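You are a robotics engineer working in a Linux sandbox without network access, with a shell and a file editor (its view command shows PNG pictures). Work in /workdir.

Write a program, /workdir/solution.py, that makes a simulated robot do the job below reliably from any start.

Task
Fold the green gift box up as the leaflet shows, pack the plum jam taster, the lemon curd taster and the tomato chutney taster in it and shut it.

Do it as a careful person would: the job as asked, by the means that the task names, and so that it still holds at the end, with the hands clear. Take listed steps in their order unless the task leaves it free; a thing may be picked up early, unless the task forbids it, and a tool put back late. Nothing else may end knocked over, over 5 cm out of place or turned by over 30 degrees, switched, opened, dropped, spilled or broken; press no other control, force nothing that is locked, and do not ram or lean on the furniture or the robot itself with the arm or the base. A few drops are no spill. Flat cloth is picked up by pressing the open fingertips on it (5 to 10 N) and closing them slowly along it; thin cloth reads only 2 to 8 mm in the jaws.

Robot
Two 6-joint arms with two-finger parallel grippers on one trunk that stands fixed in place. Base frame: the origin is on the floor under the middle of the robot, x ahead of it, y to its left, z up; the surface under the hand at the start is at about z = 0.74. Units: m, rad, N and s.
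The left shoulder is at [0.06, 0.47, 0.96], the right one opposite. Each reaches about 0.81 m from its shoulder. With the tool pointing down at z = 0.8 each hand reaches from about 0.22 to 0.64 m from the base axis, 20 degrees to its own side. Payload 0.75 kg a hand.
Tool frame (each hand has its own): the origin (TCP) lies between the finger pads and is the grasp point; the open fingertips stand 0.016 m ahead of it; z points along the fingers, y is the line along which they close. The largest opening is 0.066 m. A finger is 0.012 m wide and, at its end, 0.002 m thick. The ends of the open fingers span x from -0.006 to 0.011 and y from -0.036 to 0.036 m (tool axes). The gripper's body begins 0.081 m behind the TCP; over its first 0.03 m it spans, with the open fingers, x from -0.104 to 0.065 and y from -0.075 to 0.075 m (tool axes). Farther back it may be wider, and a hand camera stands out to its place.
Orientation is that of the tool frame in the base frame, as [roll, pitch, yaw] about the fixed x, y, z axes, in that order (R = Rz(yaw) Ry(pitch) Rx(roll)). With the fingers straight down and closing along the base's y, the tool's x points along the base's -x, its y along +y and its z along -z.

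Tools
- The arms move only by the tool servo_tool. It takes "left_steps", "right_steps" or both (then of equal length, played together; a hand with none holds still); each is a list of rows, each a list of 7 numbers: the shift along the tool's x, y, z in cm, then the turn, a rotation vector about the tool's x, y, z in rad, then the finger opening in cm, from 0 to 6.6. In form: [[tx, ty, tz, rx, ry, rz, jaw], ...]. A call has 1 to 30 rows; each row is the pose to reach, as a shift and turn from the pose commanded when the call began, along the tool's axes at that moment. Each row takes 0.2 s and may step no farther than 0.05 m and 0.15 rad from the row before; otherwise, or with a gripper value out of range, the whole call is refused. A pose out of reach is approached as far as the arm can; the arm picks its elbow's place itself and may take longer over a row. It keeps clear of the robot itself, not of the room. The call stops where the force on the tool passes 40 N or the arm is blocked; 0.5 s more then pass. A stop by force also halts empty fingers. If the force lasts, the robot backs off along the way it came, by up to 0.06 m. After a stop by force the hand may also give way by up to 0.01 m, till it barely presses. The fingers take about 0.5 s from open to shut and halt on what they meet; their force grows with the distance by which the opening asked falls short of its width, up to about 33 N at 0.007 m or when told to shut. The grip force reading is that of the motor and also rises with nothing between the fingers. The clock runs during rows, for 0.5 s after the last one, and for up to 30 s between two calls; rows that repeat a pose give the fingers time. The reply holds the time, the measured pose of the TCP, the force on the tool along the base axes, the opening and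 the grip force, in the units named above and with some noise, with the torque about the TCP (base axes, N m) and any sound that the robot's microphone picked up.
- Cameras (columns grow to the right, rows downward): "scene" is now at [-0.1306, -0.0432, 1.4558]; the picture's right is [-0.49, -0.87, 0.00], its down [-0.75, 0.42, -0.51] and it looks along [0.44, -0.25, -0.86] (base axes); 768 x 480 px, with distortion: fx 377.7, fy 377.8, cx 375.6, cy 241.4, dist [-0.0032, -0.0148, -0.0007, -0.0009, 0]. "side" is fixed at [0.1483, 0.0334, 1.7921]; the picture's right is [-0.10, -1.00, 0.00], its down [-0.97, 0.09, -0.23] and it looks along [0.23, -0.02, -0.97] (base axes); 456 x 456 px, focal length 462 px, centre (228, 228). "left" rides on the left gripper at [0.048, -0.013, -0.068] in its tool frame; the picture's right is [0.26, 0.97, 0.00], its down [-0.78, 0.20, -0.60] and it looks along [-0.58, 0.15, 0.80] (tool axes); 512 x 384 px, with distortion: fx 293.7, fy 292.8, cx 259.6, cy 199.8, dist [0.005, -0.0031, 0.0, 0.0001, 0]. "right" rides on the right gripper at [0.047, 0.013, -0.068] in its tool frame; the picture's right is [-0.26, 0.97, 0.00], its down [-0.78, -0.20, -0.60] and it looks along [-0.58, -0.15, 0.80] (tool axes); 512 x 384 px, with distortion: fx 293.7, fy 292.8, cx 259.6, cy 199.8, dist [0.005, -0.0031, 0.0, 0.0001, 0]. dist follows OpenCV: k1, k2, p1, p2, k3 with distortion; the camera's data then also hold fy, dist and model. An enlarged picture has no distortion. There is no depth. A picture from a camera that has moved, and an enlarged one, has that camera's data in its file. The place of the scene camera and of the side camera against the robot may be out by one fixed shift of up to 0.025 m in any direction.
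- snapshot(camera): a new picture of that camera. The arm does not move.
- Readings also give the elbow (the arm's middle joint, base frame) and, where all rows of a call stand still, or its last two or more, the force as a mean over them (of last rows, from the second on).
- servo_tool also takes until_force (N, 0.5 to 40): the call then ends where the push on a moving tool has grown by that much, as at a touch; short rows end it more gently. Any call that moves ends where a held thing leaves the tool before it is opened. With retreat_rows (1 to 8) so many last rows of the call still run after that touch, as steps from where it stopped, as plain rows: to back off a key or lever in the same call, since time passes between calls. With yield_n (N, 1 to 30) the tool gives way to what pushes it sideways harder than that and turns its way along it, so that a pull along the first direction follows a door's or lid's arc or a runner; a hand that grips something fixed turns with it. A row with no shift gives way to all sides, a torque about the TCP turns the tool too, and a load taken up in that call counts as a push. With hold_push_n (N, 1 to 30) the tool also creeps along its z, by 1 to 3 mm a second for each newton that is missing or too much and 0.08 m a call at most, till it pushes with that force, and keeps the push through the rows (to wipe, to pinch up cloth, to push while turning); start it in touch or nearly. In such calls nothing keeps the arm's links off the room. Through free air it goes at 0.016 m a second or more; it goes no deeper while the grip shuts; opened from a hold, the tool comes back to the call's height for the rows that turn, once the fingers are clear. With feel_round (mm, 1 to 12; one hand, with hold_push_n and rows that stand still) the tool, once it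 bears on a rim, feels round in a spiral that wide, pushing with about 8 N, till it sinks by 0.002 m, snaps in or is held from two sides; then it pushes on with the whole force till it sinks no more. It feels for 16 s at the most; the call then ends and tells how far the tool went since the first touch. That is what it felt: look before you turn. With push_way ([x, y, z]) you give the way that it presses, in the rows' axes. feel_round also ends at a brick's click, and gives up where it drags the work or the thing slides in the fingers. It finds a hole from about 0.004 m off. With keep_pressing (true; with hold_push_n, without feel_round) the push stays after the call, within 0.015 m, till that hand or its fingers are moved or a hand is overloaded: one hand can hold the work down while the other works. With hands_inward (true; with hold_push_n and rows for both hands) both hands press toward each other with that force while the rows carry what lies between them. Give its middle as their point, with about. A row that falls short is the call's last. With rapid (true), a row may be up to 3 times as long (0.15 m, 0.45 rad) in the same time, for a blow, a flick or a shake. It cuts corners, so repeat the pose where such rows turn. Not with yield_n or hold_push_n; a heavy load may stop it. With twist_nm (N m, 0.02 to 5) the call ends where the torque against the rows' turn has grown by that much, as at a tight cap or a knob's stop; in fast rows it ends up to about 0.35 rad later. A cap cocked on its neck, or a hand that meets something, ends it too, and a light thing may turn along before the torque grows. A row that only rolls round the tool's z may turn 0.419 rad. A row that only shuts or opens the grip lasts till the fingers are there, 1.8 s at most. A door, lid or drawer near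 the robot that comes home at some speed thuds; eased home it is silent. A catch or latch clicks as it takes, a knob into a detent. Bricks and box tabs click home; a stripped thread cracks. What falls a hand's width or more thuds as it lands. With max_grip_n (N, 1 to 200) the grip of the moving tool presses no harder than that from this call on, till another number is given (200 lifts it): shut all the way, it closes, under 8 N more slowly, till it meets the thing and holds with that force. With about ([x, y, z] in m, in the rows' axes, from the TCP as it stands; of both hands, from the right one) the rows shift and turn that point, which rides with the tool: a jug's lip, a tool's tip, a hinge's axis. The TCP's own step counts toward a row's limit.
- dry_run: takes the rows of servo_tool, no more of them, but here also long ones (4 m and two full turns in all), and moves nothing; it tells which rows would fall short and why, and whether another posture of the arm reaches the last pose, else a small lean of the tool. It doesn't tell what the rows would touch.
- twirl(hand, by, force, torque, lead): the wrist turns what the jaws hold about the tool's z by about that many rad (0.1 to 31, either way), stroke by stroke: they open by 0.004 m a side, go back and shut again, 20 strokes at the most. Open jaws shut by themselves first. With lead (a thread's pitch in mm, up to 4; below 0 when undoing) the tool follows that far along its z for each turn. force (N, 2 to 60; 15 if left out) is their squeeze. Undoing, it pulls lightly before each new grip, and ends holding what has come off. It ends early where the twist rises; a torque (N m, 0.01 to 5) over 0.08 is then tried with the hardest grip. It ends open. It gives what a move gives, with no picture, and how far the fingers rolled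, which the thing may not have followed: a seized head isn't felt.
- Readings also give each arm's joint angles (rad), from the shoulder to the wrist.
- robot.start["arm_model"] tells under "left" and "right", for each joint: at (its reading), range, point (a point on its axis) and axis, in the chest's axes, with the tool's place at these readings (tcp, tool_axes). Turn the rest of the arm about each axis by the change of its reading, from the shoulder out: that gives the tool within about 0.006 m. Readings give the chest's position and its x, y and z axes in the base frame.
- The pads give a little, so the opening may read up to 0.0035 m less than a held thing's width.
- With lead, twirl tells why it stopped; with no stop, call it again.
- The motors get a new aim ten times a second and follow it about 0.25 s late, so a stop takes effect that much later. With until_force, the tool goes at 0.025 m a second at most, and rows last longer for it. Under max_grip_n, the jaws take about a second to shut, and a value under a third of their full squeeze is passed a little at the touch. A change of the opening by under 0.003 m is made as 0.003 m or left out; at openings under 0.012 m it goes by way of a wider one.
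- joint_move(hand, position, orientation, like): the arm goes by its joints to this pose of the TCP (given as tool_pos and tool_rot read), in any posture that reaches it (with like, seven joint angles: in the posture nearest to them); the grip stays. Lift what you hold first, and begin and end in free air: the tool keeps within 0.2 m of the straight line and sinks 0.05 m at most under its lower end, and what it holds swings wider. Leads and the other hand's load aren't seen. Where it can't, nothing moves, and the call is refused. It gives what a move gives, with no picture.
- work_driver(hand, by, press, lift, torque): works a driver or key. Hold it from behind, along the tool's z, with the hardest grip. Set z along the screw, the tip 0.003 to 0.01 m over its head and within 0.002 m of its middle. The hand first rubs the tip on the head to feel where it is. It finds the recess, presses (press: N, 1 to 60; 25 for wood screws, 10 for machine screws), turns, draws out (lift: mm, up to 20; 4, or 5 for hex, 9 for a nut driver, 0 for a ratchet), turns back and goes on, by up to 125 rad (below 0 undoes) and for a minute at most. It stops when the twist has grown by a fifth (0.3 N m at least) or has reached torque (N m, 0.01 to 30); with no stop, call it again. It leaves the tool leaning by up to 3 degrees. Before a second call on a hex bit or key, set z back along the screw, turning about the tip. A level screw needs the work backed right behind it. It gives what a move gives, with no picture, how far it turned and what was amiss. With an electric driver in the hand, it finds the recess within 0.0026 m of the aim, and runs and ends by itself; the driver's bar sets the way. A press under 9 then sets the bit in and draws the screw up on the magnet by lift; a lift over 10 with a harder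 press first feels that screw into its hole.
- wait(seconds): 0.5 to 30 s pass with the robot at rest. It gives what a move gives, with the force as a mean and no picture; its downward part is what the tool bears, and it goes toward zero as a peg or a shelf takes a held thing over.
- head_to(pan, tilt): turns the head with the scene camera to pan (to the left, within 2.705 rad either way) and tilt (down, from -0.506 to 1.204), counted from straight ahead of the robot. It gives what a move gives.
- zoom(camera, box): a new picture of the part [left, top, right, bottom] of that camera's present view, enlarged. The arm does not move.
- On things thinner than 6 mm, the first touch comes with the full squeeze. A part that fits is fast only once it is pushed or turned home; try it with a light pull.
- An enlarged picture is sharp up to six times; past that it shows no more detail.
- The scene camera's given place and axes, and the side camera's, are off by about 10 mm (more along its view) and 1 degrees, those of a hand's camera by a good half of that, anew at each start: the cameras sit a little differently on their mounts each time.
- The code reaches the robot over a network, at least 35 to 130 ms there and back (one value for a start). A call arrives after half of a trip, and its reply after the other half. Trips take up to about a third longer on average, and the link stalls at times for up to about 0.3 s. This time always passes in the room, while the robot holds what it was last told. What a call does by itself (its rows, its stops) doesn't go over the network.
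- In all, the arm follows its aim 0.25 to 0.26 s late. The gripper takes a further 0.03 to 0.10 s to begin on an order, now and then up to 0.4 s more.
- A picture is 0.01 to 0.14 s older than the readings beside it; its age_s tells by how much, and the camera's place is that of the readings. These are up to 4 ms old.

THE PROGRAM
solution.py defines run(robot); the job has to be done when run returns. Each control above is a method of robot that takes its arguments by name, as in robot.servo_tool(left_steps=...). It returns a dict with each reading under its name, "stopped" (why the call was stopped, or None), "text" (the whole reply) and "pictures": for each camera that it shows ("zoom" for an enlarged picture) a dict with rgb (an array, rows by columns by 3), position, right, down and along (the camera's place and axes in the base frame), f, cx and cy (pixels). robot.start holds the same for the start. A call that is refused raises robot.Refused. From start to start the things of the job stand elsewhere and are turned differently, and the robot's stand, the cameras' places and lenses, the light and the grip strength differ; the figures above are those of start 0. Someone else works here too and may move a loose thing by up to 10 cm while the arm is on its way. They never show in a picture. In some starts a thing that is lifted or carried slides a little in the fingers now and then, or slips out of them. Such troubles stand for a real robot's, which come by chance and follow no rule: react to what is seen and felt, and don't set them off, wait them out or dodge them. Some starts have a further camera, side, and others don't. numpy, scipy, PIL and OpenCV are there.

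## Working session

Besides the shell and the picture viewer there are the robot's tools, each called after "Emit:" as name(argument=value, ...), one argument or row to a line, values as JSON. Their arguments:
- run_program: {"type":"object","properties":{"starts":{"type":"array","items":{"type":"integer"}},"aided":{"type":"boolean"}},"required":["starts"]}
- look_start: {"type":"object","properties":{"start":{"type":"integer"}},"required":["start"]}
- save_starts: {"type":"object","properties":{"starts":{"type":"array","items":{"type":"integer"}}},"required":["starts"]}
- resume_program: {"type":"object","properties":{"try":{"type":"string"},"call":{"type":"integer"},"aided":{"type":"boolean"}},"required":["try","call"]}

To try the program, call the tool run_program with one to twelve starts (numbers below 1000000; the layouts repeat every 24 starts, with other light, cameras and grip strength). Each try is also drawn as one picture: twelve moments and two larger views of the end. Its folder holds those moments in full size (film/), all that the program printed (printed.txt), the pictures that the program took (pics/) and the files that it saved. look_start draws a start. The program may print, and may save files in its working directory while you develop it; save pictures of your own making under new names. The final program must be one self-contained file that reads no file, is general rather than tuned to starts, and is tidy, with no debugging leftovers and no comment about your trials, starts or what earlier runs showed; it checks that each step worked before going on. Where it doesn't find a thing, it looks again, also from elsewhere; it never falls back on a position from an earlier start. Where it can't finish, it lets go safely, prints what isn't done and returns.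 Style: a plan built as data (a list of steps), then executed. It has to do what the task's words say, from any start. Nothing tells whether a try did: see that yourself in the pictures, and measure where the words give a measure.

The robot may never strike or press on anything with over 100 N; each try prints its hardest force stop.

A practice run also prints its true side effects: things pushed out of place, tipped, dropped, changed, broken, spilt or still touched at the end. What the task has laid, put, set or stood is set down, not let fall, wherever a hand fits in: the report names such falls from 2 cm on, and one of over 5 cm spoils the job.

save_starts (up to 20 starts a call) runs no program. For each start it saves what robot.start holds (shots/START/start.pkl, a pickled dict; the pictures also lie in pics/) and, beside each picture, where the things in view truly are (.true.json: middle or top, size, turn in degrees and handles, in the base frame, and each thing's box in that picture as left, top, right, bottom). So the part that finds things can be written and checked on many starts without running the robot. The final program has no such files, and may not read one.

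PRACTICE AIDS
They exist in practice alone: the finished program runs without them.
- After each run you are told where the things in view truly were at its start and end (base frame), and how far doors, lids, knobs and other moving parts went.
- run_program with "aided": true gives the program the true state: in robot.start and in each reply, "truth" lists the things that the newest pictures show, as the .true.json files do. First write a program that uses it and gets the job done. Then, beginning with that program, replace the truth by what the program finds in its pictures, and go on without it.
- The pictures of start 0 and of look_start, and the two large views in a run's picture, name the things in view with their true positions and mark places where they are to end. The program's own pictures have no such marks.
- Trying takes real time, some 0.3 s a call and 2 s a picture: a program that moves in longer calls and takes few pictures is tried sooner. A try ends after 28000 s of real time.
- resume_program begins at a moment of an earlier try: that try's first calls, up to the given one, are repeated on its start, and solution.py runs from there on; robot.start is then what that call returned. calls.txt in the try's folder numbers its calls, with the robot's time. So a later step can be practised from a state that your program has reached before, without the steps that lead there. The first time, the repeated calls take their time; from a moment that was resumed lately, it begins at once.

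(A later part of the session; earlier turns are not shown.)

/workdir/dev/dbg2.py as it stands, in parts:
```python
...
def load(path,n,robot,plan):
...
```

```bash
cd /workdir && cat src/p7_job.py
```

```text
# ---------------------------------------------------------------- the work on the table

SIDE = {"left": LEFT, "right": RIGHT}
LEVEL = np.array([1, 1, 0])
JAR_FOOT = TABLE + 4
JAR_POINTS = np.array([(JAR_WIDTH / 2 * r * cosd(a), JAR_WIDTH / 2 * r * sind(a), z)
                       for a in range(0, 360, 20) for r, z in ((1, 5), (1, 22), (1, JAR_HEIGHT), (0.5, JAR_HEIGHT))])


class Job:
    """The robot and what it knows of the table; aims are given in the box's frame."""

    def __init__(self, robot):
        self.rig = Rig(robot)
        self.box, self.jars, self.clutter = None, {}, np.zeros((0, 3))
        self.blanks, self.blank_views = [], []
        self.station = self.hold = None
        self.locked, self.packed = set(), set()
        self.attempt = 0

    def things(self, without=None):
        """Points on the leaflet's foot, the tray and the jars."""
        jars = [JAR_POINTS + foot for name, foot in self.jars.items() if name != without]
        return np.vstack([np.zeros((1, 3)), self.clutter, *jars])

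    def expect(self, box):
        self.box = box.changed(angles=dict.fromkeys(self.fixed()[1:], 89.5))
        self.rig.obstacle = np.vstack([self.box.points(), self.things()])

    def placed(self, aim, at=None):
        B = self.box.pose if at is None else at
        return Aim(B @ aim.pose, aim.jaw, B[:3, :3] @ aim.push)

    def approach(self, hand, aims):
        """Go to the first aim, in a posture that suits them all."""
        self.rig.travel(hand, [self.placed(aim).pose for aim in aims])

    def play(self, hand, aims, pace=30, **options):
        self.rig.move({hand: [self.placed(aim) for aim in aims]}, pace, **options)

    def place(self, hand, aims, pace=30):
        """Go through free air and come to rest exactly at the last aim."""
        self.play(hand, aims, pace, free=True)
        self.rig.settle([hand])

    def firm(self, hand, aims, pace=7, limit=6, ways=1):
        self.rig.follow({hand: [self.placed(aim) for aim in aims]}, pace, limit, ways)

    def dwell(self, seconds=8):
        """Give a crease time to set."""
        self.rig.note(self.rig.robot.wait(seconds=seconds))

    def survey(self, likely=None, trust=100):
        """Look at the box and fit its place and its creases. Some creases may have the angles in likely now,
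        or still their old ones; trust is the number of pixels by which the former get the benefit of the doubt."""
        likely = {name: angle for name, angle in (likely or {}).items() if name not in self.fixed()}
        doubtful, guesses = list(likely), [self.box.changed(angles=likely), self.box][:2 if likely else 1]
        for _ in range(3):
            sighting = Sighting(self.rig.look_at(np.vstack([guess.points() for guess in guesses])), self.rig.balls())
            fits = [(box, sighting.likeness(box) + bonus) for guess, bonus in zip(guesses, (trust, 0))
                    for box, agreement in [sighting.fit(guess, doubtful)]
                    if agreement > (0.05 if box.is_shut() else 0.3) and apart(guess.pose, box.pose)[0] < 25]
            if fits:
                return self.expect(max(fits, key=lambda fit: fit[1])[0])
            wide = Sighting(self.rig.look_at(self.box.points(), 70), self.rig.balls())
            found = [wide.fit(place, doubtful)[0] for guess in guesses for place in wide.search(guess)]
            guesses = [max(found, key=wide.score)]
            doubtful = [name for name in PANELS if name not in self.fixed()]
        raise Failed("the box does not show clearly")

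    def fixed(self):
        """The panels that can't move any more."""
        parts = [f"{hand} {part}" for hand in self.locked
                 for part in ("outer", "top", "inner", "front ear", "back ear")]
        return ["floor"] + parts + ["front", "back"] * bool(parts)

    def lock(self, hand):
        """A side wall's tabs have clicked home, which squares it, its ears and the walls that bear them."""
        self.locked.add(hand)
        self.expect(self.box)

    def confirm(self):
        """Is the box still where it was?"""
        before = self.box.pose
        self.survey()
        distance, turn = apart(before, self.box.pose)
        if distance > 12 or turn > 0.08:
            raise Failed("the box has been moved")

    def find_jars(self):
        """Look for the loose jars beside the box, in it, then all over the table; forget those that don't show."""
        self.jars, middle = {}, self.box.pose[:2, 3]
        for low, high in (((200, -450), (680, 20)), (middle - 120, middle + 120),
                          ((150, -600), (800, 0)), ((150, -50), (800, 550))):
            missing = [name for name in LABELS if name not in {*self.jars, *self.packed}]
            if missing:
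                corners = [(x, y, JAR_FOOT + JAR_HEIGHT) for x, y in itertools.product(*zip(low, high))]
                view = self.rig.look_at(corners, 0)
                found = {name: find_jar(view, name, low, high, JAR_FOOT) for name in missing}
                self.jars.update({name: foot for name, foot in found.items() if foot is not None})
        self.expect(self.box)

    def clear_view(self, likely=None):
        """Park the hands that hold nothing; likely gives new angles that some creases may have now."""
        if likely:
            self.rig.obstacle = np.vstack([self.box.changed(angles=likely).points(), self.things()])
        for hand in HANDS:
            if self.hold is None or hand != self.hold.hand:
                self.rig.park(hand)

    def take_hold(self, hold):
        if hold is not self.hold:
            self.release()
            if hold is not None:
                hold.take(self)
                self.hold = hold
                self.confirm()

    def release(self):
        hold, self.hold = self.hold, None
        if hold is not None:
            hold.release(self)
            self.rig.park(hold.hand)

    def let_box_go(self):
        if self.hold is not None:
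            self.release()
            self.survey()

    def withdraw(self, hand):
        """Open a hand, draw it back along its fingers and park it."""
        arm = self.rig.arms[hand]
        for back, up in ((85, 25), (50, 50), (0, 80)):
            if np.abs(arm.q - PARKED).max() < 0.1:
                return
            try:
                self.rig.relax(hand)
                here = Aim(arm.pose, min(66, arm.width + (12 if arm.width > 36 else 36)))
                self.rig.move({hand: [here, here, here, drawn_back(here, back), drawn_back(here, back, up)]}, 12)
                break
            except (Failed, self.rig.robot.Refused):
                continue
        self.rig.park(hand)

    def back_off(self):
        """After a mishap: take the working hand away, then the one that holds the box."""
        hold, self.station = self.hold, None
        for hand in HANDS:
            if hold is None or hand != hold.hand:
                self.withdraw(hand)
        try:
            self.release()
        except (Failed, self.rig.robot.Refused):
            self.withdraw(hold.hand)


# ---------------------------------------------------------------- finding the blank and calibrating on it

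GAZES = ((340, 50, TABLE), (380, 300, TABLE), (380, -200, TABLE))
VIEWPOINTS = (((-90, 60, 150), 0, 0, 66), ((-60, 90, 110), 30, 40, 66), ((-60, 110, 110), 40, -30, 66),
              ((20, 110, 130), 20, 80, 66), ((-90, 40, 120), 15, -30, 40))


def find_box(job):
    job.clear_view()
    for gaze in GAZES:
        blank = find_blank(job.rig.turn_head(gaze))
        if blank is not None:
            job.expect(Box(blank))
            job.rig.turn_head(GAZES[0])
            return
    raise Failed("no green blank is in sight")


def hand_views(job, hand):
    """Pictures of the flat blank from one hand in several postures."""
    arm, side, views = job.rig.arms[hand], SIDE[hand], []
    for offset, tilt, roll, jaw in VIEWPOINTS:
        T = hand_pose(job.box.pose[:3, 3] + offset * np.array([1, side, 1]), toward(tilt, -90 * side), V)
        T = T @ pose(spin([0, 0, np.radians(roll * side)]))
        homeward = pose(p=25 * unit((arm.points[0] - T[:3, 3]) * LEVEL))
        for _ in range(12):
            centres, radii = hand_balls(T, jaw)
            if np.min(from_mount(centres) - radii) < 40:
                T = pose(p=(12, 0, 6)) @ T
            elif arm.posture([inv(homeward) @ T, T]) is None:
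                T = homeward @ T
        try:
            job.rig.travel(hand, [T])
        except Failed:
            continue
        job.rig.move({hand: [Aim(T, jaw)] * 2}, free=True)
        views.append(job.rig.look(hand))
    if len(views) < 3:
        raise Failed(f"the {hand} hand can't get over the blank")
    job.rig.park(hand)
    return views


def calibrate_on_blank(job):
    """Learn how the arms and the cameras truly stand, then note what else is on the table."""
    rig = job.rig
    job.survey()
    job.expect(Box(job.box.pose))
    blank, views = job.box.pose, [rig.look_at(job.box.points())]
    before, views[0].rim = fit_blank(views[0], inv(views[0].pose) @ blank)
    for hand, arm in rig.arms.items():
        own = hand_views(job, hand)
        arm.mount = fit_mount(own + [view for earlier in job.blank_views for view in earlier if view.hand == hand])
        for view in own:
            view.pose = arm.true_pose(view.q) @ arm.mount
            guess = Sighting(view).slide(Box(blank), (16, 8, 4))
            view.rim = fit_blank(view, inv(view.pose) @ guess.pose)[1]
        if sum(len(view.rim[0]) > 60 for view in own) < 3:
            raise Failed(f"the {hand} hand's camera does not see the blank")
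        views += [view for view in own if len(view.rim[0]) > 60]
    after, rim = fit_blank(rig.look_at(job.box.points()), before)
    if apart(before, after)[0] > 3 or apart(before, after)[1] > 0.015 or len(rim[0]) < 0.7 * len(views[0].rim[0]):
        raise Failed("the blank has been moved")
    rig.scene_error, blank = calibrate(rig.arms, job.blank_views + [views], job.blanks + [blank])
    job.blanks.append(blank)
    job.blank_views.append(views)
    for arm in rig.arms.values():
        arm.read(rig.reply)
        arm.goal = arm.true_pose(arm.want)
    job.clutter = find_clutter(rig.look_around())
    job.expect(Box(blank))
    job.find_jars()


# ---------------------------------------------------------------- moving the box

def room_for(aims, things):
    """How far a hand stays from things and from the arms' plate at these aims (base frame)."""
    centres, radii = (np.concatenate(part) for part in zip(*(hand_balls(aim.pose, aim.jaw) for aim in aims)))
    return np.min(things.query(centres)[0] - radii), np.min(from_mount(centres) - radii)


def fingers_on_blank(job, hand, to):
    """The aims with which shut fingers can push the flat blank all the way: a function of (share, height, force)."""
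    arm, start, things = job.rig.arms[hand], job.box.pose, cKDTree(job.things())
    best = (-np.inf, None)
    for (u, v), roll in itertools.product(((0, 135), (35, 135), (90, 115), (0, 195)), (0, 45, -45, 90, -90)):
        def finger(share, height=0, force=0, place=(u, SIDE[hand] * v, 4), roll=roll):
            tip = carry(blend(start, to, share), place) + height * UP
            away = (tip - arm.points[0]) * LEVEL
            pointing = toward(np.interp(norm(away), (480, 690), (3, 42)), np.degrees(np.arctan2(away[1], away[0])))
            return fingertip(tip, pointing, spin(pointing * np.radians(roll)) @ np.cross(UP, pointing), 0,
                             push=-force * UP)

        way = [finger(0, 130), finger(0), finger(0.5), finger(1), finger(1, 130)]
        room = min(*room_for(way, things), 10)
        if room > best[0] and arm.posture([aim.pose for aim in way]) is not None:
            best = room, finger
    if best[1] is None:
        raise Failed(f"the {hand} hand can't reach the blank")
    return best[1]


def slide_blank(job, to):
    """Slide the flat blank under the fingertips of both hands."""
    rig, fingers = job.rig, {hand: fingers_on_blank(job, hand, to) for hand in HANDS}

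    def both(*stops):
        return {hand: [finger(*stop) for stop in stops] for hand, finger in fingers.items()}

    for hand, way in both((0, 130), (0,), (0.5,), (1,), (1, 130)).items():
        rig.travel(hand, [aim.pose for aim in way])
    job.confirm()
    rig.move(both((0, 130), (0, 8)), free=True)
    rig.settle(HANDS)
    rig.move(both((0,), (0, 0, 16)), 6)
    rig.follow(both(*((share, 0, 16) for share in (0.25, 0.5, 0.75, 1))), 6, 14, LEVEL)
    rig.move(both((1,), (1, 11), (1, 130)), 20)


def haul(job, to, way_in, afterwards=()):
    """Grip the box with the left hand at the last of three aims, slide it along and let go."""
    start, grip = job.box.pose, with_jaw(way_in[-1], 0)
    job.rig.travel("left", [start @ aim.pose for aim in way_in] + [to @ aim.pose for aim in way_in[::-1]])
    job.confirm()
    job.place("left", way_in[:2])
    job.place("left", way_in[2:], 15)
    job.play("left", [grip] * 3)
    job.rig.follow({"left": [job.placed(grip, blend(start, to, share)) for share in (0.5, 1)]}, 7, 4)
    job.expect(Box(to, job.box.angles))
    if afterwards:
        job.play("left", afterwards, 5)
    job.play("left", way_in[-1:] * 2 + way_in[::-1], 15)


def move_box(job, to):
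    """Move the box by the best handle that it has so far."""
    angles = job.box.angles
    if "left" in job.locked:
        at = at_side_wall(LEFT, 40, 30)
        haul(job, to, [drawn_back(at, 80), drawn_back(at, 45), at])
    elif angles["front"] > 60:
        at = at_front_wall(angles["front"], 36)
        haul(job, to, [drawn_back(at, 35, 80), drawn_back(at, 35), at], [at_front_wall(93, 0)])
    elif angles["back"] > 45:
        beside = at_lid_foot(angles["back"], 44, -70)
        haul(job, to, [drawn_back(beside, 0, 60), beside, at_lid_foot(angles["back"], 44)])
    else:
        slide_blank(job, to)
    job.expect(Box(to, angles))


class Station:
    """Where the box stands for a stage of the work. It may shift to the left, and ahead and round within play,
    to keep the box clear of other things and to leave the right hand room on these ways."""

    def __init__(self, x, y, yaw, ahead=(0,), turns=(0,), ways=()):
        shifts = sorted(itertools.product(ahead, range(0, 49, 8), turns),
                        key=lambda shift: norm(np.multiply(shift, (1, 1, 2))))
        self.places, self.ways = [flat_pose(x + dx, y + dy, yaw + turn) for dx, dy, turn in shifts], ways
        self.place = None

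    def choose(self, job):
        things, best = cKDTree(job.things()), (-np.inf, self.places[0])
        for place in self.places:
            ways = [[job.placed(aim, place) for aim in way] for way in self.ways]
            room = min(things.query(Box(place, job.box.angles).points())[0].min(), 12,
                       *(min(np.multiply(room_for(way, things), (1, 0.35)) + (4, 5)) for way in ways))
            if room > best[0] + 1 and all(job.rig.arms["right"].posture([aim.pose for aim in way]) is not None
                                          for way in ways):
                best = room, place
            if best[0] > 11:
                break
        return best[1]

    def bring(self, job):
        """Move the box here, unless its lid is in the way of the grip."""
        if job.box.angles["lid"] > 30:
            return
        if job.station is not self:
            job.let_box_go()
            job.find_jars()
            self.place = self.choose(job)
        for slack in (4 if job.station is self else 1, 1, 1.5, 2):
            distance, turn = apart(job.box.pose, self.place)
            if distance < 7 * slack and turn < 0.05 * slack:
                job.station = self
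                return
            job.let_box_go()
            move_box(job, self.place)
            job.clear_view()
            job.survey()
        raise Failed("the box won't go to its place")


# ---------------------------------------------------------------- holding the box

class Pin:
    """Fingertips that press the box's floor onto the table."""

    def __init__(self, hand, place, tilt, azimuth, jaw, roll=0, height=120):
        self.hand, self.height = hand, height
        self.aim = pressing(place, SIDE[hand], tilt, azimuth, jaw, roll)

    def take(self, job):
        arm, above = job.rig.arms[self.hand], drawn_back(self.aim, 20, self.height)
        job.approach(self.hand, [above, self.aim])
        job.confirm()
        job.place(self.hand, [above, drawn_back(self.aim, 20, self.height - 20)])
        job.place(self.hand, [drawn_back(self.aim, 0, 10)])
        force = 18
        job.play(self.hand, [self.aim, Aim(self.aim.pose, None, -force * UP)], 4)
        for _ in range(3):
            force = np.clip(force + 0.55 * (27 - norm(arm.force)), 10, 28)
            job.play(self.hand, [Aim(self.aim.pose, None, -force * UP)])
            if abs(27 - norm(arm.force)) < 3:
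                break

    def release(self, job):
        here = Aim(job.rig.arms[self.hand].goal)
        job.rig.move({self.hand: [here, drawn_back(here, 0, 12), drawn_back(here, 20, self.height)]}, 20)


class LidHold:
    """The left hand holds the back wall upright and presses it down, by the lid's foot."""

    hand = "left"

    def take(self, job):
        angle = job.box.angles["back"]
        beside, at = at_lid_foot(angle, 44, -70), at_lid_foot(angle, 44)
        job.approach("left", [drawn_back(beside, 0, 60), beside, at, at_lid_foot(87, 0)])
        job.confirm()
        job.place("left", [beside])
        job.place("left", [at], 15)
        job.play("left", [with_jaw(at, 0)] * 3)
        job.firm("left", [at_lid_foot(max(angle, 80), 0, push=-4 * UP), at_lid_foot(87, 0, push=-8 * UP)], ways=LEVEL)
        job.expect(job.box.changed(angles={"back": 87}))

    def release(self, job):
        beside = at_lid_foot(86, 44, -70)
        job.play("left", [at_lid_foot(86, 0)] + [at_lid_foot(86, 44)] * 3 + [beside, drawn_back(beside, 0, 80)])


class FrontHold:
    """A hand grips the finished box's front wall and presses it down."""

    def __init__(self, hand):
        self.hand, self.aim = hand, over_front_wall(SIDE[hand], 30)

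    def take(self, job):
        job.approach(self.hand, [drawn_back(self.aim, 70), self.aim])
        job.confirm()
        job.place(self.hand, [drawn_back(self.aim, 35)])
        job.place(self.hand, [self.aim], 12)
        job.play(self.hand, [with_jaw(self.aim, 0)] * 4 + [Aim(self.aim.pose, 0, -14 * UP)])

    def release(self, job):
        job.play(self.hand, [with_jaw(self.aim, 0), self.aim, self.aim, drawn_back(self.aim, 70)], 20)


class TopHold:
    """The right hand presses on top of the right side wall, out of the lid's way."""

    hand = "right"

    def take(self, job):
        job.approach("right", [drawn_back(on_wall_top(RIGHT, 8), 50), on_wall_top(RIGHT)])
        job.confirm()
        job.place("right", [drawn_back(on_wall_top(RIGHT, 8), 50), on_wall_top(RIGHT, 8)])
        job.play("right", [on_wall_top(RIGHT), on_wall_top(RIGHT, 0, 15)], 3)

    def release(self, job):
        job.play("right", [on_wall_top(RIGHT), on_wall_top(RIGHT, 12), drawn_back(on_wall_top(RIGHT, 100), 20)], 20)
```

```bash
cd /workdir && cut -c1-170 runs/108_start145/calls.txt | awk 'NR<4' ; awk -F'[ :]+' '1' runs/108_start145/calls.txt | cut -c1-110 | sed -n 590,720p; ls runs/108_start145/pics | tail -70 | grep png | tr '\n' ' '
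```

```text
1 2.1 s joint_move
2 3.8 s joint_move
3 5.0 s head_to
590 934.5 s servo_tool
591 936.3 s servo_tool
592 937.1 s servo_tool
593 938.3 s servo_tool
594 939.1 s servo_tool
595 940.0 s servo_tool
596 941.3 s servo_tool
597 942.6 s servo_tool
598 943.5 s servo_tool
599 944.3 s servo_tool
600 945.7 s servo_tool
601 947.5 s servo_tool
602 948.3 s joint_move
603 949.1 s joint_move
604 950.0 s servo_tool
605 951.7 s servo_tool
606 952.9 s servo_tool
607 954.2 s servo_tool
608 955.9 s wait
609 956.9 s servo_tool
610 958.4 s servo_tool
611 959.5 s servo_tool
612 961.3 s servo_tool
613 962.1 s servo_tool
614 963.9 s servo_tool
615 965.2 s servo_tool
616 967.0 s servo_tool
617 968.5 s joint_move
618 969.3 s joint_move
619 970.1 s servo_tool
620 971.5 s servo_tool
621 972.4 s servo_tool
622 974.0 s wait
623 975.0 s servo_tool
624 976.0 s servo_tool
625 977.1 s servo_tool
626 978.9 s servo_tool
627 979.7 s servo_tool
628 982.0 s servo_tool
629 983.3 s servo_tool
630 984.5 s servo_tool
631 985.7 s servo_tool
632 986.6 s servo_tool
633 988.2 s wait
634 989.2 s servo_tool
635 990.2 s servo_tool
636 991.2 s servo_tool
637 993.1 s servo_tool
638 993.9 s servo_tool
639 994.9 s servo_tool
640 997.3 s servo_tool
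641 998.1 s servo_tool
642 998.9 s servo_tool
643 999.8 s servo_tool
644 1001.8 s servo_tool
645 1004.4 s wait
646 1007.2 s servo_tool
647 1008.8 s joint_move
648 1012.9 s joint_move
649 1013.0 s zoom
650 1020.2 s servo_tool
651 1022.8 s joint_move
652 1022.9 s zoom
653 1027.1 s zoom
654 1029.8 s joint_move
655 1029.9 s zoom
656 1031.7 s servo_tool
657 1032.5 s servo_tool
658 1033.3 s servo_tool
659 1034.6 s servo_tool
660 1035.4 s servo_tool
661 1036.6 s servo_tool
662 1037.5 s servo_tool
663 1038.5 s servo_tool
664 1039.9 s servo_tool
665 1043.2 s servo_tool
666 1045.3 s joint_move
667 1045.4 s zoom
668 1048.4 s joint_move
669 1048.5 s zoom
670 1049.8 s servo_tool
671 1050.7 s servo_tool
672 1051.5 s servo_tool
673 1052.3 s servo_tool
674 1054.2 s servo_tool
675 1055.0 s servo_tool
676 1056.2 s servo_tool
677 1057.2 s servo_tool
678 1058.0 s servo_tool
679 1058.9 s servo_tool
680 1059.7 s servo_tool
681 1060.7 s servo_tool
682 1061.5 s servo_tool
683 1062.4 s servo_tool
684 1063.2 s servo_tool
685 1063.3 s zoom
686 1066.8 s joint_move
687 1068.0 s servo_tool
688 1068.8 s servo_tool
689 1069.6 s servo_tool
690 1070.5 s servo_tool
691 1073.6 s servo_tool
692 1074.6 s servo_tool
693 1075.5 s servo_tool
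694 1076.3 s servo_tool
695 1077.5 s servo_tool
696 1078.5 s servo_tool
697 1079.4 s servo_tool
698 1080.2 s servo_tool
699 1081.1 s joint_move
700 1084.5 s servo_tool
701 1088.1 s joint_move
702 1091.3 s servo_tool
703 1094.0 s joint_move
704 1094.1 s zoom
705 1098.0 s zoom
706 1100.5 s joint_move
707 1100.7 s zoom
708 1102.3 s servo_tool
709 1103.2 s servo_tool
710 1104.0 s servo_tool
711 1104.8 s servo_tool
712 1106.0 s servo_tool
713 1107.3 s servo_tool
714 1108.1 s servo_tool
715 1108.9 s servo_tool
716 1110.1 s servo_tool
717 1113.4 s servo_tool
718 1115.5 s joint_move
719 1115.6 s zoom
720 1118.5 s joint_move
444_zoom.png 446_zoom.png 459_zoom.png 461_zoom.png 469_zoom.png 500_zoom.png 539_zoom.png 569_zoom.png 588_zoom.png 592_zoom.png 593_zoom.png 595_zoom.png 613_zoom.png 615_zoom.png 627_zoom.png 707_zoom.png 711_zoom.png 712_zoom.png 714_zoom.png 726_zoom.png 728_zoom.png 744_zoom.png 764_zoom.png 765_zoom.png 767_zoom.png 779_zoom.png 781_zoom.png 796_zoom.png 868_zoom.png 871_zoom.png 872_zoom.png 874_zoom.png 886_zoom.png 958_zoom.png 961_zoom.png 
```

```bash
cd /workdir && cat src/p6_moves.py; cat dev/dbg2.py
```

```text
# ---------------------------------------------------------------- hand paths, in the box's frame

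U, V, UP = np.eye(3)


def toward(tilt, azimuth):
    """A direction that leans by tilt from straight down."""
    return np.array([sind(tilt) * cosd(azimuth), sind(tilt) * sind(azimuth), -cosd(tilt)])


def fingertip(tip, pointing, closing, jaw, finger=0, push=(0, 0, 0)):
    """Aim for the middle of the fingertips, or with finger +1 or -1 for the tip on that side of closing."""
    return Aim(hand_pose(np.asarray(tip, float), pointing, np.asarray(closing, float), finger * jaw / 2), jaw, push)


def drawn_back(aim, back, up=0):
    return Aim(pose(p=(0, 0, up)) @ aim.pose @ pose(p=(0, 0, -back)), aim.jaw)


def with_jaw(aim, jaw):
    return Aim(aim.pose, jaw)


def mirrored(aim, side):
    """An aim made for the left side, on the given side."""
    M = np.diag([1.0, side, 1, 1])
    return Aim(M @ aim.pose @ M, aim.jaw, aim.push * (1, side, 1))


def fork(wall, angle, depth, slant, lean, jaw, down=0):
    """From the left, one finger behind the front or back wall and the other before it."""
    end, F = 1 if wall == "back" else -1, frame(wall, {wall: angle})
    pointing = np.array([-end * cosd(lean) * sind(slant), -cosd(lean) * cosd(slant), sind(lean)])
    tip = carry(F, (end * 102, 90 - depth, 0 if jaw else CARD / 2))
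    tip[2] = max(tip[2], 2.6)
    return fingertip(tip, F[:3, :3] @ pointing, -end * F[:3, 2], jaw, end, -down * UP)


def astride(F, point, pointing, inside, outside):
    """The fingertips that far inside and outside of a panel's middle plane, with the hand's camera on top."""
    pointing, normal = F[:3, :3] @ pointing, F[:3, 2]
    middle = carry(F, (*point, CARD / 2)) + normal * (inside - outside) / 2
    return fingertip(middle, pointing, normal * -np.sign(np.cross(normal, pointing)[2]), inside + outside)


def at_ear(wall, angle, along, inside, outside, low=False):
    """The left hand at the crease between a wall and its left ear."""
    end, radius, slant, lean = (1, 48 - 6 * low, 19, 5) if wall == "back" else (-1, 42 - 18 * low, 58, 0)
    pointing = -V * cosd(slant) - end * U * sind(slant) - UP * sind(lean)
    return astride(frame(wall, {wall: angle}), (end * (56.5 + radius), 90 + along), pointing, inside, outside)


def at_front_wall(angle, jaw):
    """The left hand astride the front wall."""
    return astride(frame("front", {"front": angle}), (-98, 25), U * cosd(15) - V * sind(15), jaw / 2, jaw / 2)


def on_side_wall(outer, rolled, inset, tilt, lean, jaw=None, gap=0, force=0):
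    """The left hand's upper finger on the left inner wall; with no jaw given, the other backs the outer wall."""
    F = frame("left inner", {"left outer": outer, "left top": rolled / 2, "left inner": rolled / 2})
    ray = lambda angle: V * cosd(angle) + UP * sind(angle)
    tip = carry(F, (5, 226.7, 0)) - inset * ray(max(outer + rolled, 114 - tilt)) + gap * V
    tip = tip + 2 * ray(-tilt) * (outer + rolled < 170)
    tip[2] = max(tip[2], 4.5)
    return fingertip(tip, U * sind(lean) - ray(90 - tilt) * cosd(lean), ray(-tilt),
                     (95 - tip[1]) / cosd(tilt) if jaw is None else jaw, -1, force * F[:3, 2])


class Edge:
    """A panel's free edge, worked by the outer finger of a hand that stands over it."""

    def __init__(self, hinge, outward, radius, roll):
        self.hinge, self.outward = np.array([*hinge, CARD / 2]), np.asarray(outward, float)
        self.radius, self.roll = radius, roll

    def ray(self, angle):
        return self.outward * cosd(angle) + UP * sind(angle)

    def finger(self, tip, tilt, jaw, push):
        return fingertip(tip, -self.ray(90 - tilt), self.roll * self.outward, jaw, self.roll, push)

    def at_rim(self, angle, gap=0, clear=0, squeeze=0):
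        """The fingertip against the rim, level with the panel's underside."""
        tip = self.hinge + (self.radius + gap) * self.ray(angle) + (clear - CARD / 2) * self.ray(angle + 90)
        return self.finger(tip, 8, 66, -squeeze * self.ray(angle))

    def behind(self, angle, gap=0, squeeze=0):
        """The fingertip a little way under the rim, or behind the panel once that is steep."""
        tilt, jaw = np.interp(angle, (70, 150), (15, 20)), np.interp(angle, (70, 150), (66, 40))
        rim = self.hinge + self.radius * self.ray(angle) - CARD / 2 * self.ray(angle + 90)
        tip = rim - 8 * self.ray(max(angle, 84 - tilt)) + gap * self.outward
        tip[2] = max(tip[2], 2.5)
        return self.finger(tip, tilt, jaw, -squeeze * self.ray(angle))


def side_edge(side):
    return Edge((5, side * 165.1), side * V, 61.6, side)


def pressing(place, side, tilt, azimuth, jaw, roll):
    """Both fingertips side by side on the flat card, the hand leaning to its own side."""
    pointing = toward(tilt, -side * azimuth)
    closing = spin(pointing * np.radians(roll)) @ np.cross(UP, pointing)
    return fingertip((*place, CARD + 5 * sind(tilt)), pointing, closing, jaw)


def at_lid_foot(angle, jaw, depth=14, push=(0, 0, 0)):
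    """The left hand astride the lid, just above the back wall."""
    aim = astride(frame("back", {"back": angle}), (143, 82.2 - depth), -V * cosd(19) - U * sind(19), jaw / 2, jaw / 2)
    return Aim(aim.pose, jaw, push)


def at_side_wall(side, height, jaw, force=0, middle=90):
    """A hand astride a finished side wall."""
    return mirrored(fingertip((5, middle, height), U * sind(33) - UP * cosd(33), V, jaw, push=-force * UP), side)


def at_jar(place, tilt, azimuth, jaw):
    """The right hand on the lid of a jar that stands at place."""
    pointing = toward(tilt, azimuth)
    return fingertip(place + (JAR_HEIGHT - 15) * UP, pointing, np.cross(pointing, UP), jaw)


def over_front_wall(side, jaw):
    """A hand astride the finished box's front wall."""
    return mirrored(fingertip((-56.5, 42, 52), toward(40, -90), U, jaw), side)


def at_flap(angles, angle, jaw):
    """The left hand astride the flap of the upright lid."""
    F = frame("flap", angles | {"flap": angle})
    return fingertip(carry(F, (266, 63, CARD / 2)), F[:3, :3] @ (-V * cosd(22) - U * sind(22)), F[:3, 2], jaw)


def at_wing(angles, along, inside, outside):
    """The left hand at the crease between the upright lid and its left wing."""
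    return astride(frame("lid", angles), (180, 82.2 + along), -V * cosd(15) - U * sind(15), inside, outside)


def on_wall_top(side, height=0, force=0):
    """Shut fingers on top of a finished side wall, leaning away from the lid."""
    return mirrored(fingertip((-5, 91, 69 + height), toward(42, -90), -V, 0, push=-force * UP), side)


def over_corner(lid, flap, tilt, force=0, jaw=None):
    """The left hand's fingers on the outsides of lid and flap; with a jaw given, on the lid alone."""
    angles = {"back": 90, "lid": lid, "flap": flap}
    L, F = frame("lid", angles), frame("flap", angles)
    across = U * cosd(tilt) + UP * sind(tilt)
    if jaw is None:
        front = carry(F, (230.7 + 34, 10, 0))
        jaw = (L[:3, 3] - front) @ L[:3, 2] / (across @ L[:3, 2])
        rear = front + jaw * across
    else:
        rear = carry(L, (230.7 - 30, 10, 0))
    return fingertip(rear, toward(tilt, 0), across, jaw, 1, force * L[:3, 2])


def on_lid(height=0, force=0):
    """One of the left hand's fingers on the lid and the other on the side wall, which stops it once the lid is home."""
    return fingertip((-10, 90, 66 + height), toward(3, 45), U + V, 40, 1, -force * UP)


def yaw_of(T):
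    return np.degrees(np.arctan2(T[1, 0], T[0, 0]))




# ======================= dev layer
import pickle, sys, time, traceback
np.set_printoptions(linewidth=200, suppress=True, precision=1)
def short(n): return ''.join(w[0] for w in n.split()[3:])
NAMES={'fw':'front','bw':'back','l':'lid','tf':'flap'}
for _s in('left','right'): NAMES.update({_s[0]+'fe':_s+' front ear',_s[0]+'be':_s+' back ear',_s[0]+'ow':_s+' outer',_s[0]+'wt':_s+' top',_s[0]+'iw':_s+' inner',_s[0]+'lw':_s+' wing'})
ABBR={v:k for k,v in NAMES.items()}
import builtins
QUIET=[False]
def print(*a,**k):
    if QUIET[0]:
        with open('log.txt','a') as f: builtins.print(*a,file=f,**k)
    else: builtins.print(*a,**k)
class Counted:
    def __init__(s,robot,n=0): s.__dict__.update(robot=robot,n=n,truth={},t=0,fresh=set())
    def __getattr__(s,k):
        v=getattr(s.robot,k)
        if k in('start','Refused'): return v
        def f(**kw):
            s.n+=1
            r=v(**kw); s.t=r.get('time',s.t)
            s.truth.update({t['name']:t for t in r.get('truth',[])}); s.fresh={t['name'] for t in r.get('truth',[])}
            if r.get('stopped'): print('  STOP',s.n,r['stopped'][11:].replace('the held thing left the tool; the commanded pose is now the measured one','slid')[:90])
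            m=[l for l in r.get('text','').split('\n') if l.startswith('heard')]
            if m: print('  HEARD',s.n,m[0][7:60])
            return r
        return f
def true_box(c):
    b=c.truth.get('green gift box')
    return None if b is None else flat_pose(b['centre'][0]*1000,b['centre'][1]*1000,b['yaw']+90)
def true_angles(c): return {NAMES[short(n)]:t['now'] for n,t in c.truth.items() if 'now' in t and n in c.fresh and short(n) in NAMES}
def true_jars(c): return {n[:-7]:np.array(t['centre'])*1000 for n,t in c.truth.items() if n.endswith(' taster') and 'goal' not in n}
class _P(pickle.Pickler):
    def persistent_id(s,o):
        if isinstance(o,Counted): return ('robot',)
        if isinstance(o,type) and globals().get(o.__name__) is o: return ('cls',o.__name__)
        if id(o) in _SHARED: return ('shared',_SHARED[id(o)])
        return None
_SHARED={}
def share(plan):
    for i,st in enumerate(plan):
        for a in('station','hold'):
            if getattr(st,a) is not None: _SHARED.setdefault(id(getattr(st,a)),(st.text,a))
def save(job,text):
    c=job.rig.robot; keep=job.blank_views
    if len(job.blanks)>1: job.blank_views=[]
    with open(f'ck{c.n}.pkl','wb') as f: _P(f).dump((job,text))
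    job.blank_views=keep
def load(path,n,robot,plan):
    c=Counted(robot,n)
    class U_(pickle.Unpickler):
        def persistent_load(s,p):
            if p[0]=='shared': return getattr([st for st in plan if st.text==p[1][0]][0],p[1][1])
            return c if p[0]=='robot' else globals()[p[1]]
    job,text=U_(open(f'/workdir/runs/{path}/ck{n}.pkl','rb')).load()
    if robot is not None and 'left_tool_pos' in robot.start: job.rig.note(robot.start)
    return job,text
_fit=Sighting.fit
def _fit2(self,box,doubtful):
    out=_fit(self,box,doubtful); _fit2.all.append((self,box,list(doubtful),out)); return out
_fit2.all=[]; Sighting.fit=_fit2
_survey=Job.survey
def _survey2(job,likely=None,*a):
    c=job.rig.robot; n0=c.n; doubtful=list(likely or ()); _fit2.all=[]
    try: _survey(job,likely,*a)
    finally:
        sg,guess,dbt,(box,sup)=([f for f in _fit2.all if np.allclose(f[3][0].pose,job.box.pose)] or _fit2.all)[-1]; T=true_box(c); ta=true_angles(c); v=sg.view; box=job.box
        if T is not None:
            e=(inv(T)@box.pose)[:2,3]; ey=(yaw_of(box.pose)-yaw_of(T)+180)%360-180
            bad={k:a for k,a in ta.items() if k in doubtful or abs(a-box.angles[k])>8}|{k:np.nan for k in doubtful if k not in ta}
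            line=f"  s{c.n} {np.round(box.pose[:2,3]).astype(int)} {yaw_of(box.pose):.0f} err{np.round(e).astype(int)}{ey:.0f} q{sup:.2f} "+' '.join(f'{ABBR[k]}={box.angles[k]:.0f}/{a:.0f}' for k,a in bad.items())+(f" tilt{c.truth['green gift box']['tilt']}" if c.truth['green gift box']['tilt']>1 else '')
            if c.n-n0>1 or bad or norm(e)>3 or abs(ey)>1.5 or sup<0.55: print(line)
        with open(f'sv{c.n}.pkl','wb') as f: pickle.dump(dict(rgb=v.rgb,pose=v.pose,focal=v.focal,centre=v.centre,guess=(guess.pose,guess.angles),fit=(box.pose,box.angles),doubtful=dbt,T=T,true=ta,balls=job.rig.balls(),support=sup),f)
Job.survey=_survey2
_perform=Step.perform
STOP_AT=None
class Halt(BaseException): pass
def _perform2(step,job):
    c=job.rig.robot
    save(job,step.text)
    if step.text==STOP_AT: raise Halt()
    print(f'#{c.n} t{c.t:.0f} {step.text}'+(f' (try {step.failures+1})' if step.failures else ''))
    try: _perform(step,job)
    except (Failed,c.Refused) as e:
        print('  FAILED',c.n,[f'{t.name}:{t.lineno}' for t in traceback.extract_tb(e.__traceback__)][2:])
        raise
    if step.action is pack_jar or step.action is calibrate_on_blank:
        tj=true_jars(c); print('  jars',{k[0]:np.round(v[:2]-tj[k][:2]).astype(int).tolist() if k in tj else None for k,v in job.jars.items()},{k[0]:np.round(carry(inv(true_box(c)),tj[k])).astype(int).tolist() for k in job.packed if k in tj})
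Step.perform=_perform2
_cal=calibrate
def calibrate(arms,views,blanks):
    se,B=_cal(arms,views,blanks); T=true_box(_C[0])
    print('  cal',[len(v.rim[0]) for v in views[-1]],*(() if T is None else ((inv(T)@B)[:3,3],round(yaw_of(B)-yaw_of(T),1))))
    return se,B
_choose=Station.choose
def _choose2(st,job):
    T=_choose(st,job); d=T[:2,3]-st.places[0][:2,3]; t=yaw_of(T)-yaw_of(st.places[0])
    if norm(d)>1 or abs(t)>1: print('  station shift',d,round(t))
    return T
Station.choose=_choose2
_C=[None]
def start(robot,resume=None,stop=None,attempts=4):
    global STOP_AT
    QUIET[0]=True; STOP_AT=stop; plan=make_plan(); share(plan)
    if resume:
        t0=float(re.search(r'time: ([\d.]+)',robot.start['text'])[1]) if 'time' not in robot.start else robot.start['time']
        when=lambda r: [float(l.split()[1]) for l in open(f'/workdir/runs/{r[0]}/calls.txt') if l.split()[0]==str(r[1])][0]
        plan0=plan; pick=min(resume,key=lambda r: abs(when(r)-t0)); STOP_AT=pick[2] if len(pick)>2 else stop
        job,text=load(*pick[:2],robot,plan); k=[s.text for s in plan].index(text); plan=[Step('-',lambda job:0)]+plan[k:]
    else: job=Job(Counted(robot))
    _C[0]=job.rig.robot; _J[0]=job
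    try: undone=execute(job,plan,attempts)
    except Halt: print('halted',job.rig.robot.n); return job
    QUIET[0]=False; print('UNDONE' if undone else 'DONE',job.rig.robot.n,job.rig.robot.t,undone[0].text if undone else '')
    return job
_note=Rig.note; _last={}
def _note2(rig,reply):
    _note(rig,reply); c=rig.robot
    if not isinstance(c,Counted) or not QUIET[0] or _J[0] is None or _J[0].box is None: return reply
    fr=[f for f in traceback.extract_stack()[:-1] if f.name not in('send','command','relax','move','follow','play','place','firm','settle','swing','go_round','travel','approach','park','dwell','clear_view','fold_over')][-1]
    B=_J[0].box.pose; R=B[:3,:3].T; T=true_box(c); I=lambda v: ','.join(f'{x:.0f}' for x in v)
    out=f'{c.n} {fr.name}:{fr.lineno}'
    for h,a in rig.arms.items():
        if np.abs(a.q-PARKED).max()<0.1: continue
        p=tip_of(inv(B)@a.goal); key=(h,'g')
        if key in _last and norm(_last[key]-tip_of(a.goal))<0.01 and _J[0].hold is not None and _J[0].hold.hand==h: out+=f' {h[0].upper()}|F{norm(a.force):.0f} m{I(R@rig.miss(h))}'
        else: out+=f' {h[0].upper()}[{I(p)}] m{",".join(f"{x:.1f}" for x in R@rig.miss(h))} p{I(R@a.push)} F{I(R@a.force)} w{a.width:.0f}'
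        _last[key]=tip_of(a.goal)
    if T is not None:
        b=c.truth['green gift box']; out+=f" box{I(carry(inv(B),np.array(b['centre'])*1000))},{(yaw_of(T)-yaw_of(B)+180)%360-180:.0f}"+(f" t{b['tilt']}" if b['tilt'] else '')
    if fr.name in('pack_jar','carry_jar','set_jar_down','grasp_jar') or _J[0].packed:
        for n,t in c.truth.items():
            if n.endswith(' taster') and n in c.fresh:
                p=carry(inv(B if T is None else T),np.array(t['centre'])*1000)
                if norm(p-_last.get(n,0))>1.5 or t.get('tilt'): out+=f" {n[0]}[{I(p)}]"+(f"t{t['tilt']}" if t.get('tilt') else ''); _last[n]=p
    for k,v in true_angles(c).items():
        if abs(v-_last.get(k,0))>STEP_: out+=f' {ABBR[k]}={v:.0f}'; _last[k]=v
    with open('trace.txt','a') as f: f.write(out+'\n')
    return reply
Rig.note=_note2
_J=[None]; STEP_=1.5
```

```bash
cd /workdir && cp solution.py old/final_run108.py && cp -r src old/src_run108 && python3 - <<'E'
import cv2,numpy as np,json
d='runs/108_start145/pics/'
tiles=[]
for n in (461,469,500,539,569,588,627,707):
    f=f'{d}{n}_zoom.png'; j=json.load(open(f[:-4]+'.json')); im=cv2.imread(f)
    c0=[0.36,0.2,0.78] if n<550 else [0.34,0.1,0.78]
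    p=np.array(c0)-j['position']; z=p@j['along']; c=(j['cx']+j['f']*(p@j['right'])/z, j['cy']+j['f']*(p@j['down'])/z); s=j['f']/z*0.36/400
    im=cv2.warpAffine(im,np.float32([[s,0,c[0]-200*s],[0,s,c[1]-150*s]]),(400,300),flags=cv2.WARP_INVERSE_MAP|cv2.INTER_AREA)
    im=np.clip(255*(im/255.)**0.6,0,255).astype(np.uint8); cv2.putText(im,str(n),(5,20),0,0.7,(0,0,255),2); tiles.append(im)
cv2.imwrite('dev/j.png',np.vstack([np.hstack(tiles[:4]),np.hstack(tiles[4:])]))
E
grep -n zoom runs/108_start145/calls.txt | tail -42 | cut -d: -f2 | tr '\n' ';'; cat src/p4_rig.py
```

```text
263 394.1 s zoom;286 437.8 s zoom;297 473.2 s zoom;327 519.3 s zoom;358 573.3 s zoom;389 623.1 s zoom;393 631.9 s zoom;394 632.3 s zoom;396 634.6 s zoom;409 650.5 s zoom;411 653.0 s zoom;419 661.3 s zoom;448 708.7 s zoom;486 768.1 s zoom;514 824.0 s zoom;533 862.4 s zoom;536 869.6 s zoom;537 870.0 s zoom;539 872.5 s zoom;557 896.3 s zoom;559 899.2 s zoom;571 910.9 s zoom;649 1013.0 s zoom;652 1022.9 s zoom;653 1027.1 s zoom;655 1029.9 s zoom;667 1045.4 s zoom;669 1048.5 s zoom;685 1063.3 s zoom;704 1094.1 s zoom;705 1098.0 s zoom;707 1100.7 s zoom;719 1115.6 s zoom;721 1118.6 s zoom;735 1131.8 s zoom;806 1225.7 s zoom;809 1235.6 s zoom;810 1239.7 s zoom;812 1243.0 s zoom;824 1254.3 s zoom;894 1347.7 s zoom;897 1357.2 s zoom;

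# ---------------------------------------------------------------- moving and looking

def hand_pose(tip, pointing, closing, finger=0.0):
    """Tool pose with the fingertips' middle at tip; with finger, the point that far along closing is at tip."""
    z = unit(pointing)
    y = unit(closing - z * np.dot(closing, z))
    R = np.c_[np.cross(y, z), y, z]
    return pose(R, tip - R @ (TIP + (0, finger, 0)))


def tip_of(T, finger=0.0):
    return carry(T, TIP + (0, finger, 0))


class Rig:
    """The robot with calibrated arms; poses are true poses in the base frame."""

    def __init__(self, robot):
        self.robot = robot
        self.arms = {name: Arm(name, robot.start) for name in HANDS}
        self.scene = View(robot.start["pictures"]["scene"])
        self.scene_error = np.eye(4)
        self.reply = robot.start
        self.obstacle = np.zeros((1, 3))
        self.clicks = 0

    def note(self, reply):
        self.reply = reply
        self.listen(reply)
        for arm in self.arms.values():
            arm.read(reply)
        return reply

    def listen(self, reply):
        self.clicks += "".join(re.findall(r"heard:.*", reply["text"])).count("click")
        return reply

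    def look(self, hand):
        arm = self.arms[hand]
        view = View(self.robot.snapshot(camera=hand)["pictures"][hand])
        view.hand, view.q, view.load = hand, arm.q, arm.weight(arm.q)
        view.width, view.read_pose = arm.width, arm.read_pose
        view.pose = arm.pose @ arm.mount
        return view

    def look_around(self):
        self.scene = View(self.robot.snapshot(camera="scene")["pictures"]["scene"])
        self.scene.pose = self.scene.given @ self.scene_error
        return self.scene

    def look_at(self, points, margin=12):
        """An enlarged picture of the scene camera that holds these points, with a margin in its pixels."""
        height, width = self.scene.rgb.shape[:2]
        pixels = self.scene.project(points)
        low, high = pixels.min(0) - margin, pixels.max(0) + margin
        half = max((high - low)[0] / width, (high - low)[1] / height, 1 / 6) * np.array([width, height]) / 2
        half = np.minimum(half, (width / 2, height / 2))
        middle = np.clip((low + high) / 2, half, (width, height) - half)
        box = [float(c) for c in (*(middle - half), *(middle + half))]
        view = View(self.listen(self.robot.zoom(camera="scene", box=box))["pictures"]["zoom"])
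        view.pose = view.given @ self.scene_error
        return view

    def turn_head(self, point):
        offset = np.asarray(point) - (-120, 0, 1460)
        self.note(self.robot.head_to(pan=float(np.arctan2(offset[1], offset[0])),
                                     tilt=float(min(1.2, np.arctan2(-offset[2], norm(offset[:2]))))))
        return self.look_around()

    def balls(self):
        """Centres and radii of balls that cover both arms."""
        return [np.concatenate(part) for part in zip(*(arm.balls(arm.q) for arm in self.arms.values()))]

    def command(self, hand, T, like):
        """Set the arm's aim to the nominal pose T by its joints, whatever its aim was before."""
        self.note(self.robot.joint_move(
            hand=hand, position=list(T[:3, 3] / 1000), like=list(np.insert(like, 2, 0.0)),
            orientation=list(Rotation.from_matrix(T[:3, :3]).as_euler("xyz"))))
        self.arms[hand].commanded = self.arms[hand].unloaded() if self.reply["stopped"] else T

    def restore(self, hand, T):
        """Give an arm an aim close by: by its joints, which is exact even after a stop, or else by rows."""
        try:
            self.command(hand, T, self.arms[hand].q)
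        except self.robot.Refused:
            self.send({hand: [(T, self.arms[hand].jaw)]})

    def swing(self, hand, q):
        """Go to these joint angles by the joints."""
        self.command(hand, self.arms[hand].chain(q)[0], q)
        self.arms[hand].resume()

    def relax(self, hand):
        """Stay in place without pressing on anything."""
        self.restore(hand, self.arms[hand].unloaded())
        self.arms[hand].resume()

    def swing_costs(self, hand, stops):
        """For each pair of joint poses, the way's length plus a charge for coming near anything."""
        arm, other = self.arms[hand], self.arms[HANDS[hand == "left"]]
        things, (others, sizes) = cKDTree(self.obstacle), other.balls(other.q)
        costs = np.zeros((len(stops), len(stops)))
        for (i, a), (j, b) in itertools.combinations(enumerate(stops), 2):
            length = np.abs((b - a) * (1, 1, 1, 0.5, 0.5, 0.3)).max()
            way = [arm.balls(q) for q in np.linspace(a, b, 4 + int(length / 0.06))]
            centres, radii = np.array([balls[0] for balls in way]), way[0][1]
            x, z = centres[..., 0], centres[..., 2]
            room = np.min([things.query(centres)[0], z - TABLE - 40,
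                           from_mount(centres), np.maximum(LEAFLET[0] - x, z - LEAFLET[1]),
                           (norm(centres[:, :, None] - others, axis=-1) - sizes).min(-1)], 0)
            near = np.maximum(0, 45 - (room - radii).min(1)) / 20
            costs[i, j] = costs[j, i] = 0.4 + length + 0.3 * np.sum(near[1:-1] ** 3)
        return costs

    def go_round(self, hand, goal):
        """Go to these joint angles by the way that keeps clear of the box, the room and the other arm."""
        arm = self.arms[hand]
        if np.abs(arm.q - goal).max() < 0.03:
            return
        stops = [arm.q, goal]
        for q in (arm.q, goal):
            stops += [q + (0, -0.5, 0, 0, 0, 0), q + (0, -0.5, 0.5, 0, 0, 0),
                      np.r_[q[0], PARKED[1:3], q[3:]], np.r_[PARKED[:3], q[3:]]]
        stops = np.clip(stops, arm.limits[:, 0] + 0.02, arm.limits[:, 1] - 0.02)
        costs, here = self.swing_costs(hand, stops), 0
        while here != 1:
            step = shortest_path(costs, indices=1, return_predecessors=True)[1][here]
            if step < 0 or np.sum(costs[1] == 0) > 4:
                raise Failed(f"the {hand} arm finds no free way")
            try:
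                self.swing(hand, stops[step])
                here = step
            except self.robot.Refused:
                costs[here, step] = costs[step, here] = 0

    def park(self, hand):
        self.go_round(hand, PARKED)

    def travel(self, hand, path):
        """Go through free air to the first of these poses, in the posture that suits them all."""
        q = self.arms[hand].posture(path)
        if q is None:
            raise Failed(f"the {hand} hand can't reach {np.round(tip_of(path[-1]))}")
        self.go_round(hand, q)
        self.arms[hand].learnt[:] = 0

    def rows_to(self, hand, last, target, count):
        """Rows of (pose, joint angles, opening, push) from the last one to an Aim; None if a joint would jump."""
        T0, q, jaw, push = last
        rows = []
        for t in np.arange(1, count + 1) / count:
            T = blend(T0, target.pose, t)
            before, q = q, self.arms[hand].reach(T, q)
            if q is None or np.abs(q - before).max() > 0.3:
                return None
            rows.append((T, q, jaw if target.jaw is None else jaw + t * (target.jaw - jaw),
                         push + t * (target.push - push)))
        return rows

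    def plan_rows(self, paths, pace):
        """Cut the hands' paths into rows, more of them where a wrist has to turn fast."""
        rows = {hand: [(arm.goal, arm.want, arm.jaw, arm.push)] for hand, arm in self.arms.items() if hand in paths}
        for aims in zip(*paths.values()):
            gaps = [(*apart(rows[hand][-1][0], aim.pose), norm(aim.push - rows[hand][-1][3]))
                    for hand, aim in zip(paths, aims)]
            count = int(np.ceil(max(max(d / pace, a / min(0.1, pace / 100), f / 4, 0.01) for d, a, f in gaps) - 1e-6))
            for finer in (1, 2, 4, 8):
                more = [self.rows_to(hand, rows[hand][-1], aim, finer * count) for hand, aim in zip(paths, aims)]
                if all(more):
                    break
            else:
                raise Failed(f"a hand can't get to {np.round(tip_of(aims[more.index(None)].pose))}")
            for hand, new in zip(paths, more):
                rows[hand] += new
        return {hand: own[1:] for hand, own in rows.items()}

    def short_rows(self, orders):
        """The hands' rows of (commanded pose, opening), with more rows wherever a step would be too long."""
        last = [self.arms[hand].commanded for hand in orders]
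        finer = {hand: [] for hand in orders}
        for rows in zip(*orders.values()):
            gaps = [apart(before, T) for before, (T, _) in zip(last, rows)]
            count = 1 + int(max(max(d / 48, a / 0.135) for d, a in gaps))
            for hand, before, (T, jaw) in zip(orders, last, rows):
                finer[hand] += [(blend(before, T, (i + 1) / count), jaw) for i in range(count)]
            last = [T for T, _ in rows]
        return finer

    def send(self, orders, holding=False):
        """Give the hands their rows; card that slides out of the jaws doesn't end them."""
        while any(orders.values()):
            orders, steps = self.short_rows(orders), {}
            for hand, rows in orders.items():
                shifts = [(inv(self.arms[hand].commanded) @ T, jaw) for T, jaw in rows[:30]]
                steps[hand + "_steps"] = [[*(T[:3, 3] / 10), *rotvec(T[:3, :3]), jaw / 10] for T, jaw in shifts]
            stopped = self.note(self.robot.servo_tool(**steps))["stopped"]
            if not stopped:
                for hand, rows in orders.items():
                    self.arms[hand].commanded = rows[:30][-1][0]
                    del rows[:30]
                continue
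            slid = re.search(r"row (\d+).*held thing left", stopped)
            idle = {hand: arm.commanded for hand, arm in self.arms.items() if hand not in orders}
            for arm in self.arms.values():
                arm.commanded = arm.unloaded()
            for hand, T in idle.items():
                self.restore(hand, T)
            if holding or not slid:
                for hand in orders:
                    self.relax(hand)
                raise Failed(f"a move was {stopped}")
            for hand, rows in orders.items():
                del rows[:int(slid[1]) - 1]
                self.restore(hand, rows[0][0])

    def move(self, paths, pace=30.0, free=False, ease=0.001, holding=False):
        """Play the hands' paths (lists of Aim) together; pace is in mm a row."""
        orders, before = {hand: [] for hand in paths}, {hand: self.arms[hand].q for hand in paths}
        for hand, rows in self.plan_rows(paths, pace).items():
            arm = self.arms[hand]
            for arm.goal, q, arm.jaw, arm.push in rows:
                arm.slip = np.clip(arm.slip + (q - arm.want) / ease, -1, 1)
                arm.want = q
                orders[hand].append((arm.chain(q + arm.lead(q, arm.slip, arm.push))[0], arm.jaw))
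        self.send(orders, holding)
        for hand in paths if free else ():
            self.arms[hand].learn(before[hand])

    def limit_grip(self, hand, force):
        """From now on the hand squeezes no harder than this (N)."""
        still = [[0, 0, 0, 0, 0, 0, self.arms[hand].jaw / 10]]
        self.note(self.robot.servo_tool(max_grip_n=force, **{hand + "_steps": still}))

    def miss(self, hand):
        arm = self.arms[hand]
        return tip_of(arm.pose) - tip_of(arm.goal)

    def settle(self, hands, tolerance=1.0, tries=3):
        """Correct free hands till they are where they were sent."""
        for _ in range(tries):
            off = [hand for hand in hands if norm(self.miss(hand)) > tolerance]
            if not off:
                return
            for hand in off:
                arm = self.arms[hand]
                error = arm.want - arm.q
                arm.slip = np.where(np.abs(error) > 0.001, np.sign(error), 0.8 * arm.slip)
            self.move({hand: [Aim(self.arms[hand].goal)] for hand in off}, free=True)

    def follow(self, paths, pace, limit, ways=1, tolerance=2.0):
        """Play paths against a load: where a hand trails, it adds up to limit (N) till it has caught up."""
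        loads = {hand: np.zeros(3) for hand in paths}
        for aims in zip(*paths.values()):
            for _ in range(4):
                self.move({hand: [Aim(aim.pose, aim.jaw, aim.push + loads[hand])]
                           for hand, aim in zip(paths, aims)}, pace)
                misses = {hand: ways * self.miss(hand) for hand in paths}
                for hand, miss in misses.items():
                    load = loads[hand] - 0.8 * ways * (self.arms[hand].stiffness() @ miss)
                    loads[hand] = load * min(1, limit / norm(load))
                if max(map(norm, misses.values())) < tolerance:
                    break


class Aim:
    """A pose to reach, with the opening (mm) and the force to press with (N, base axes)."""

    def __init__(self, pose, jaw=None, push=(0, 0, 0)):
        self.pose, self.jaw, self.push = pose, jaw, np.array(push, float)
```

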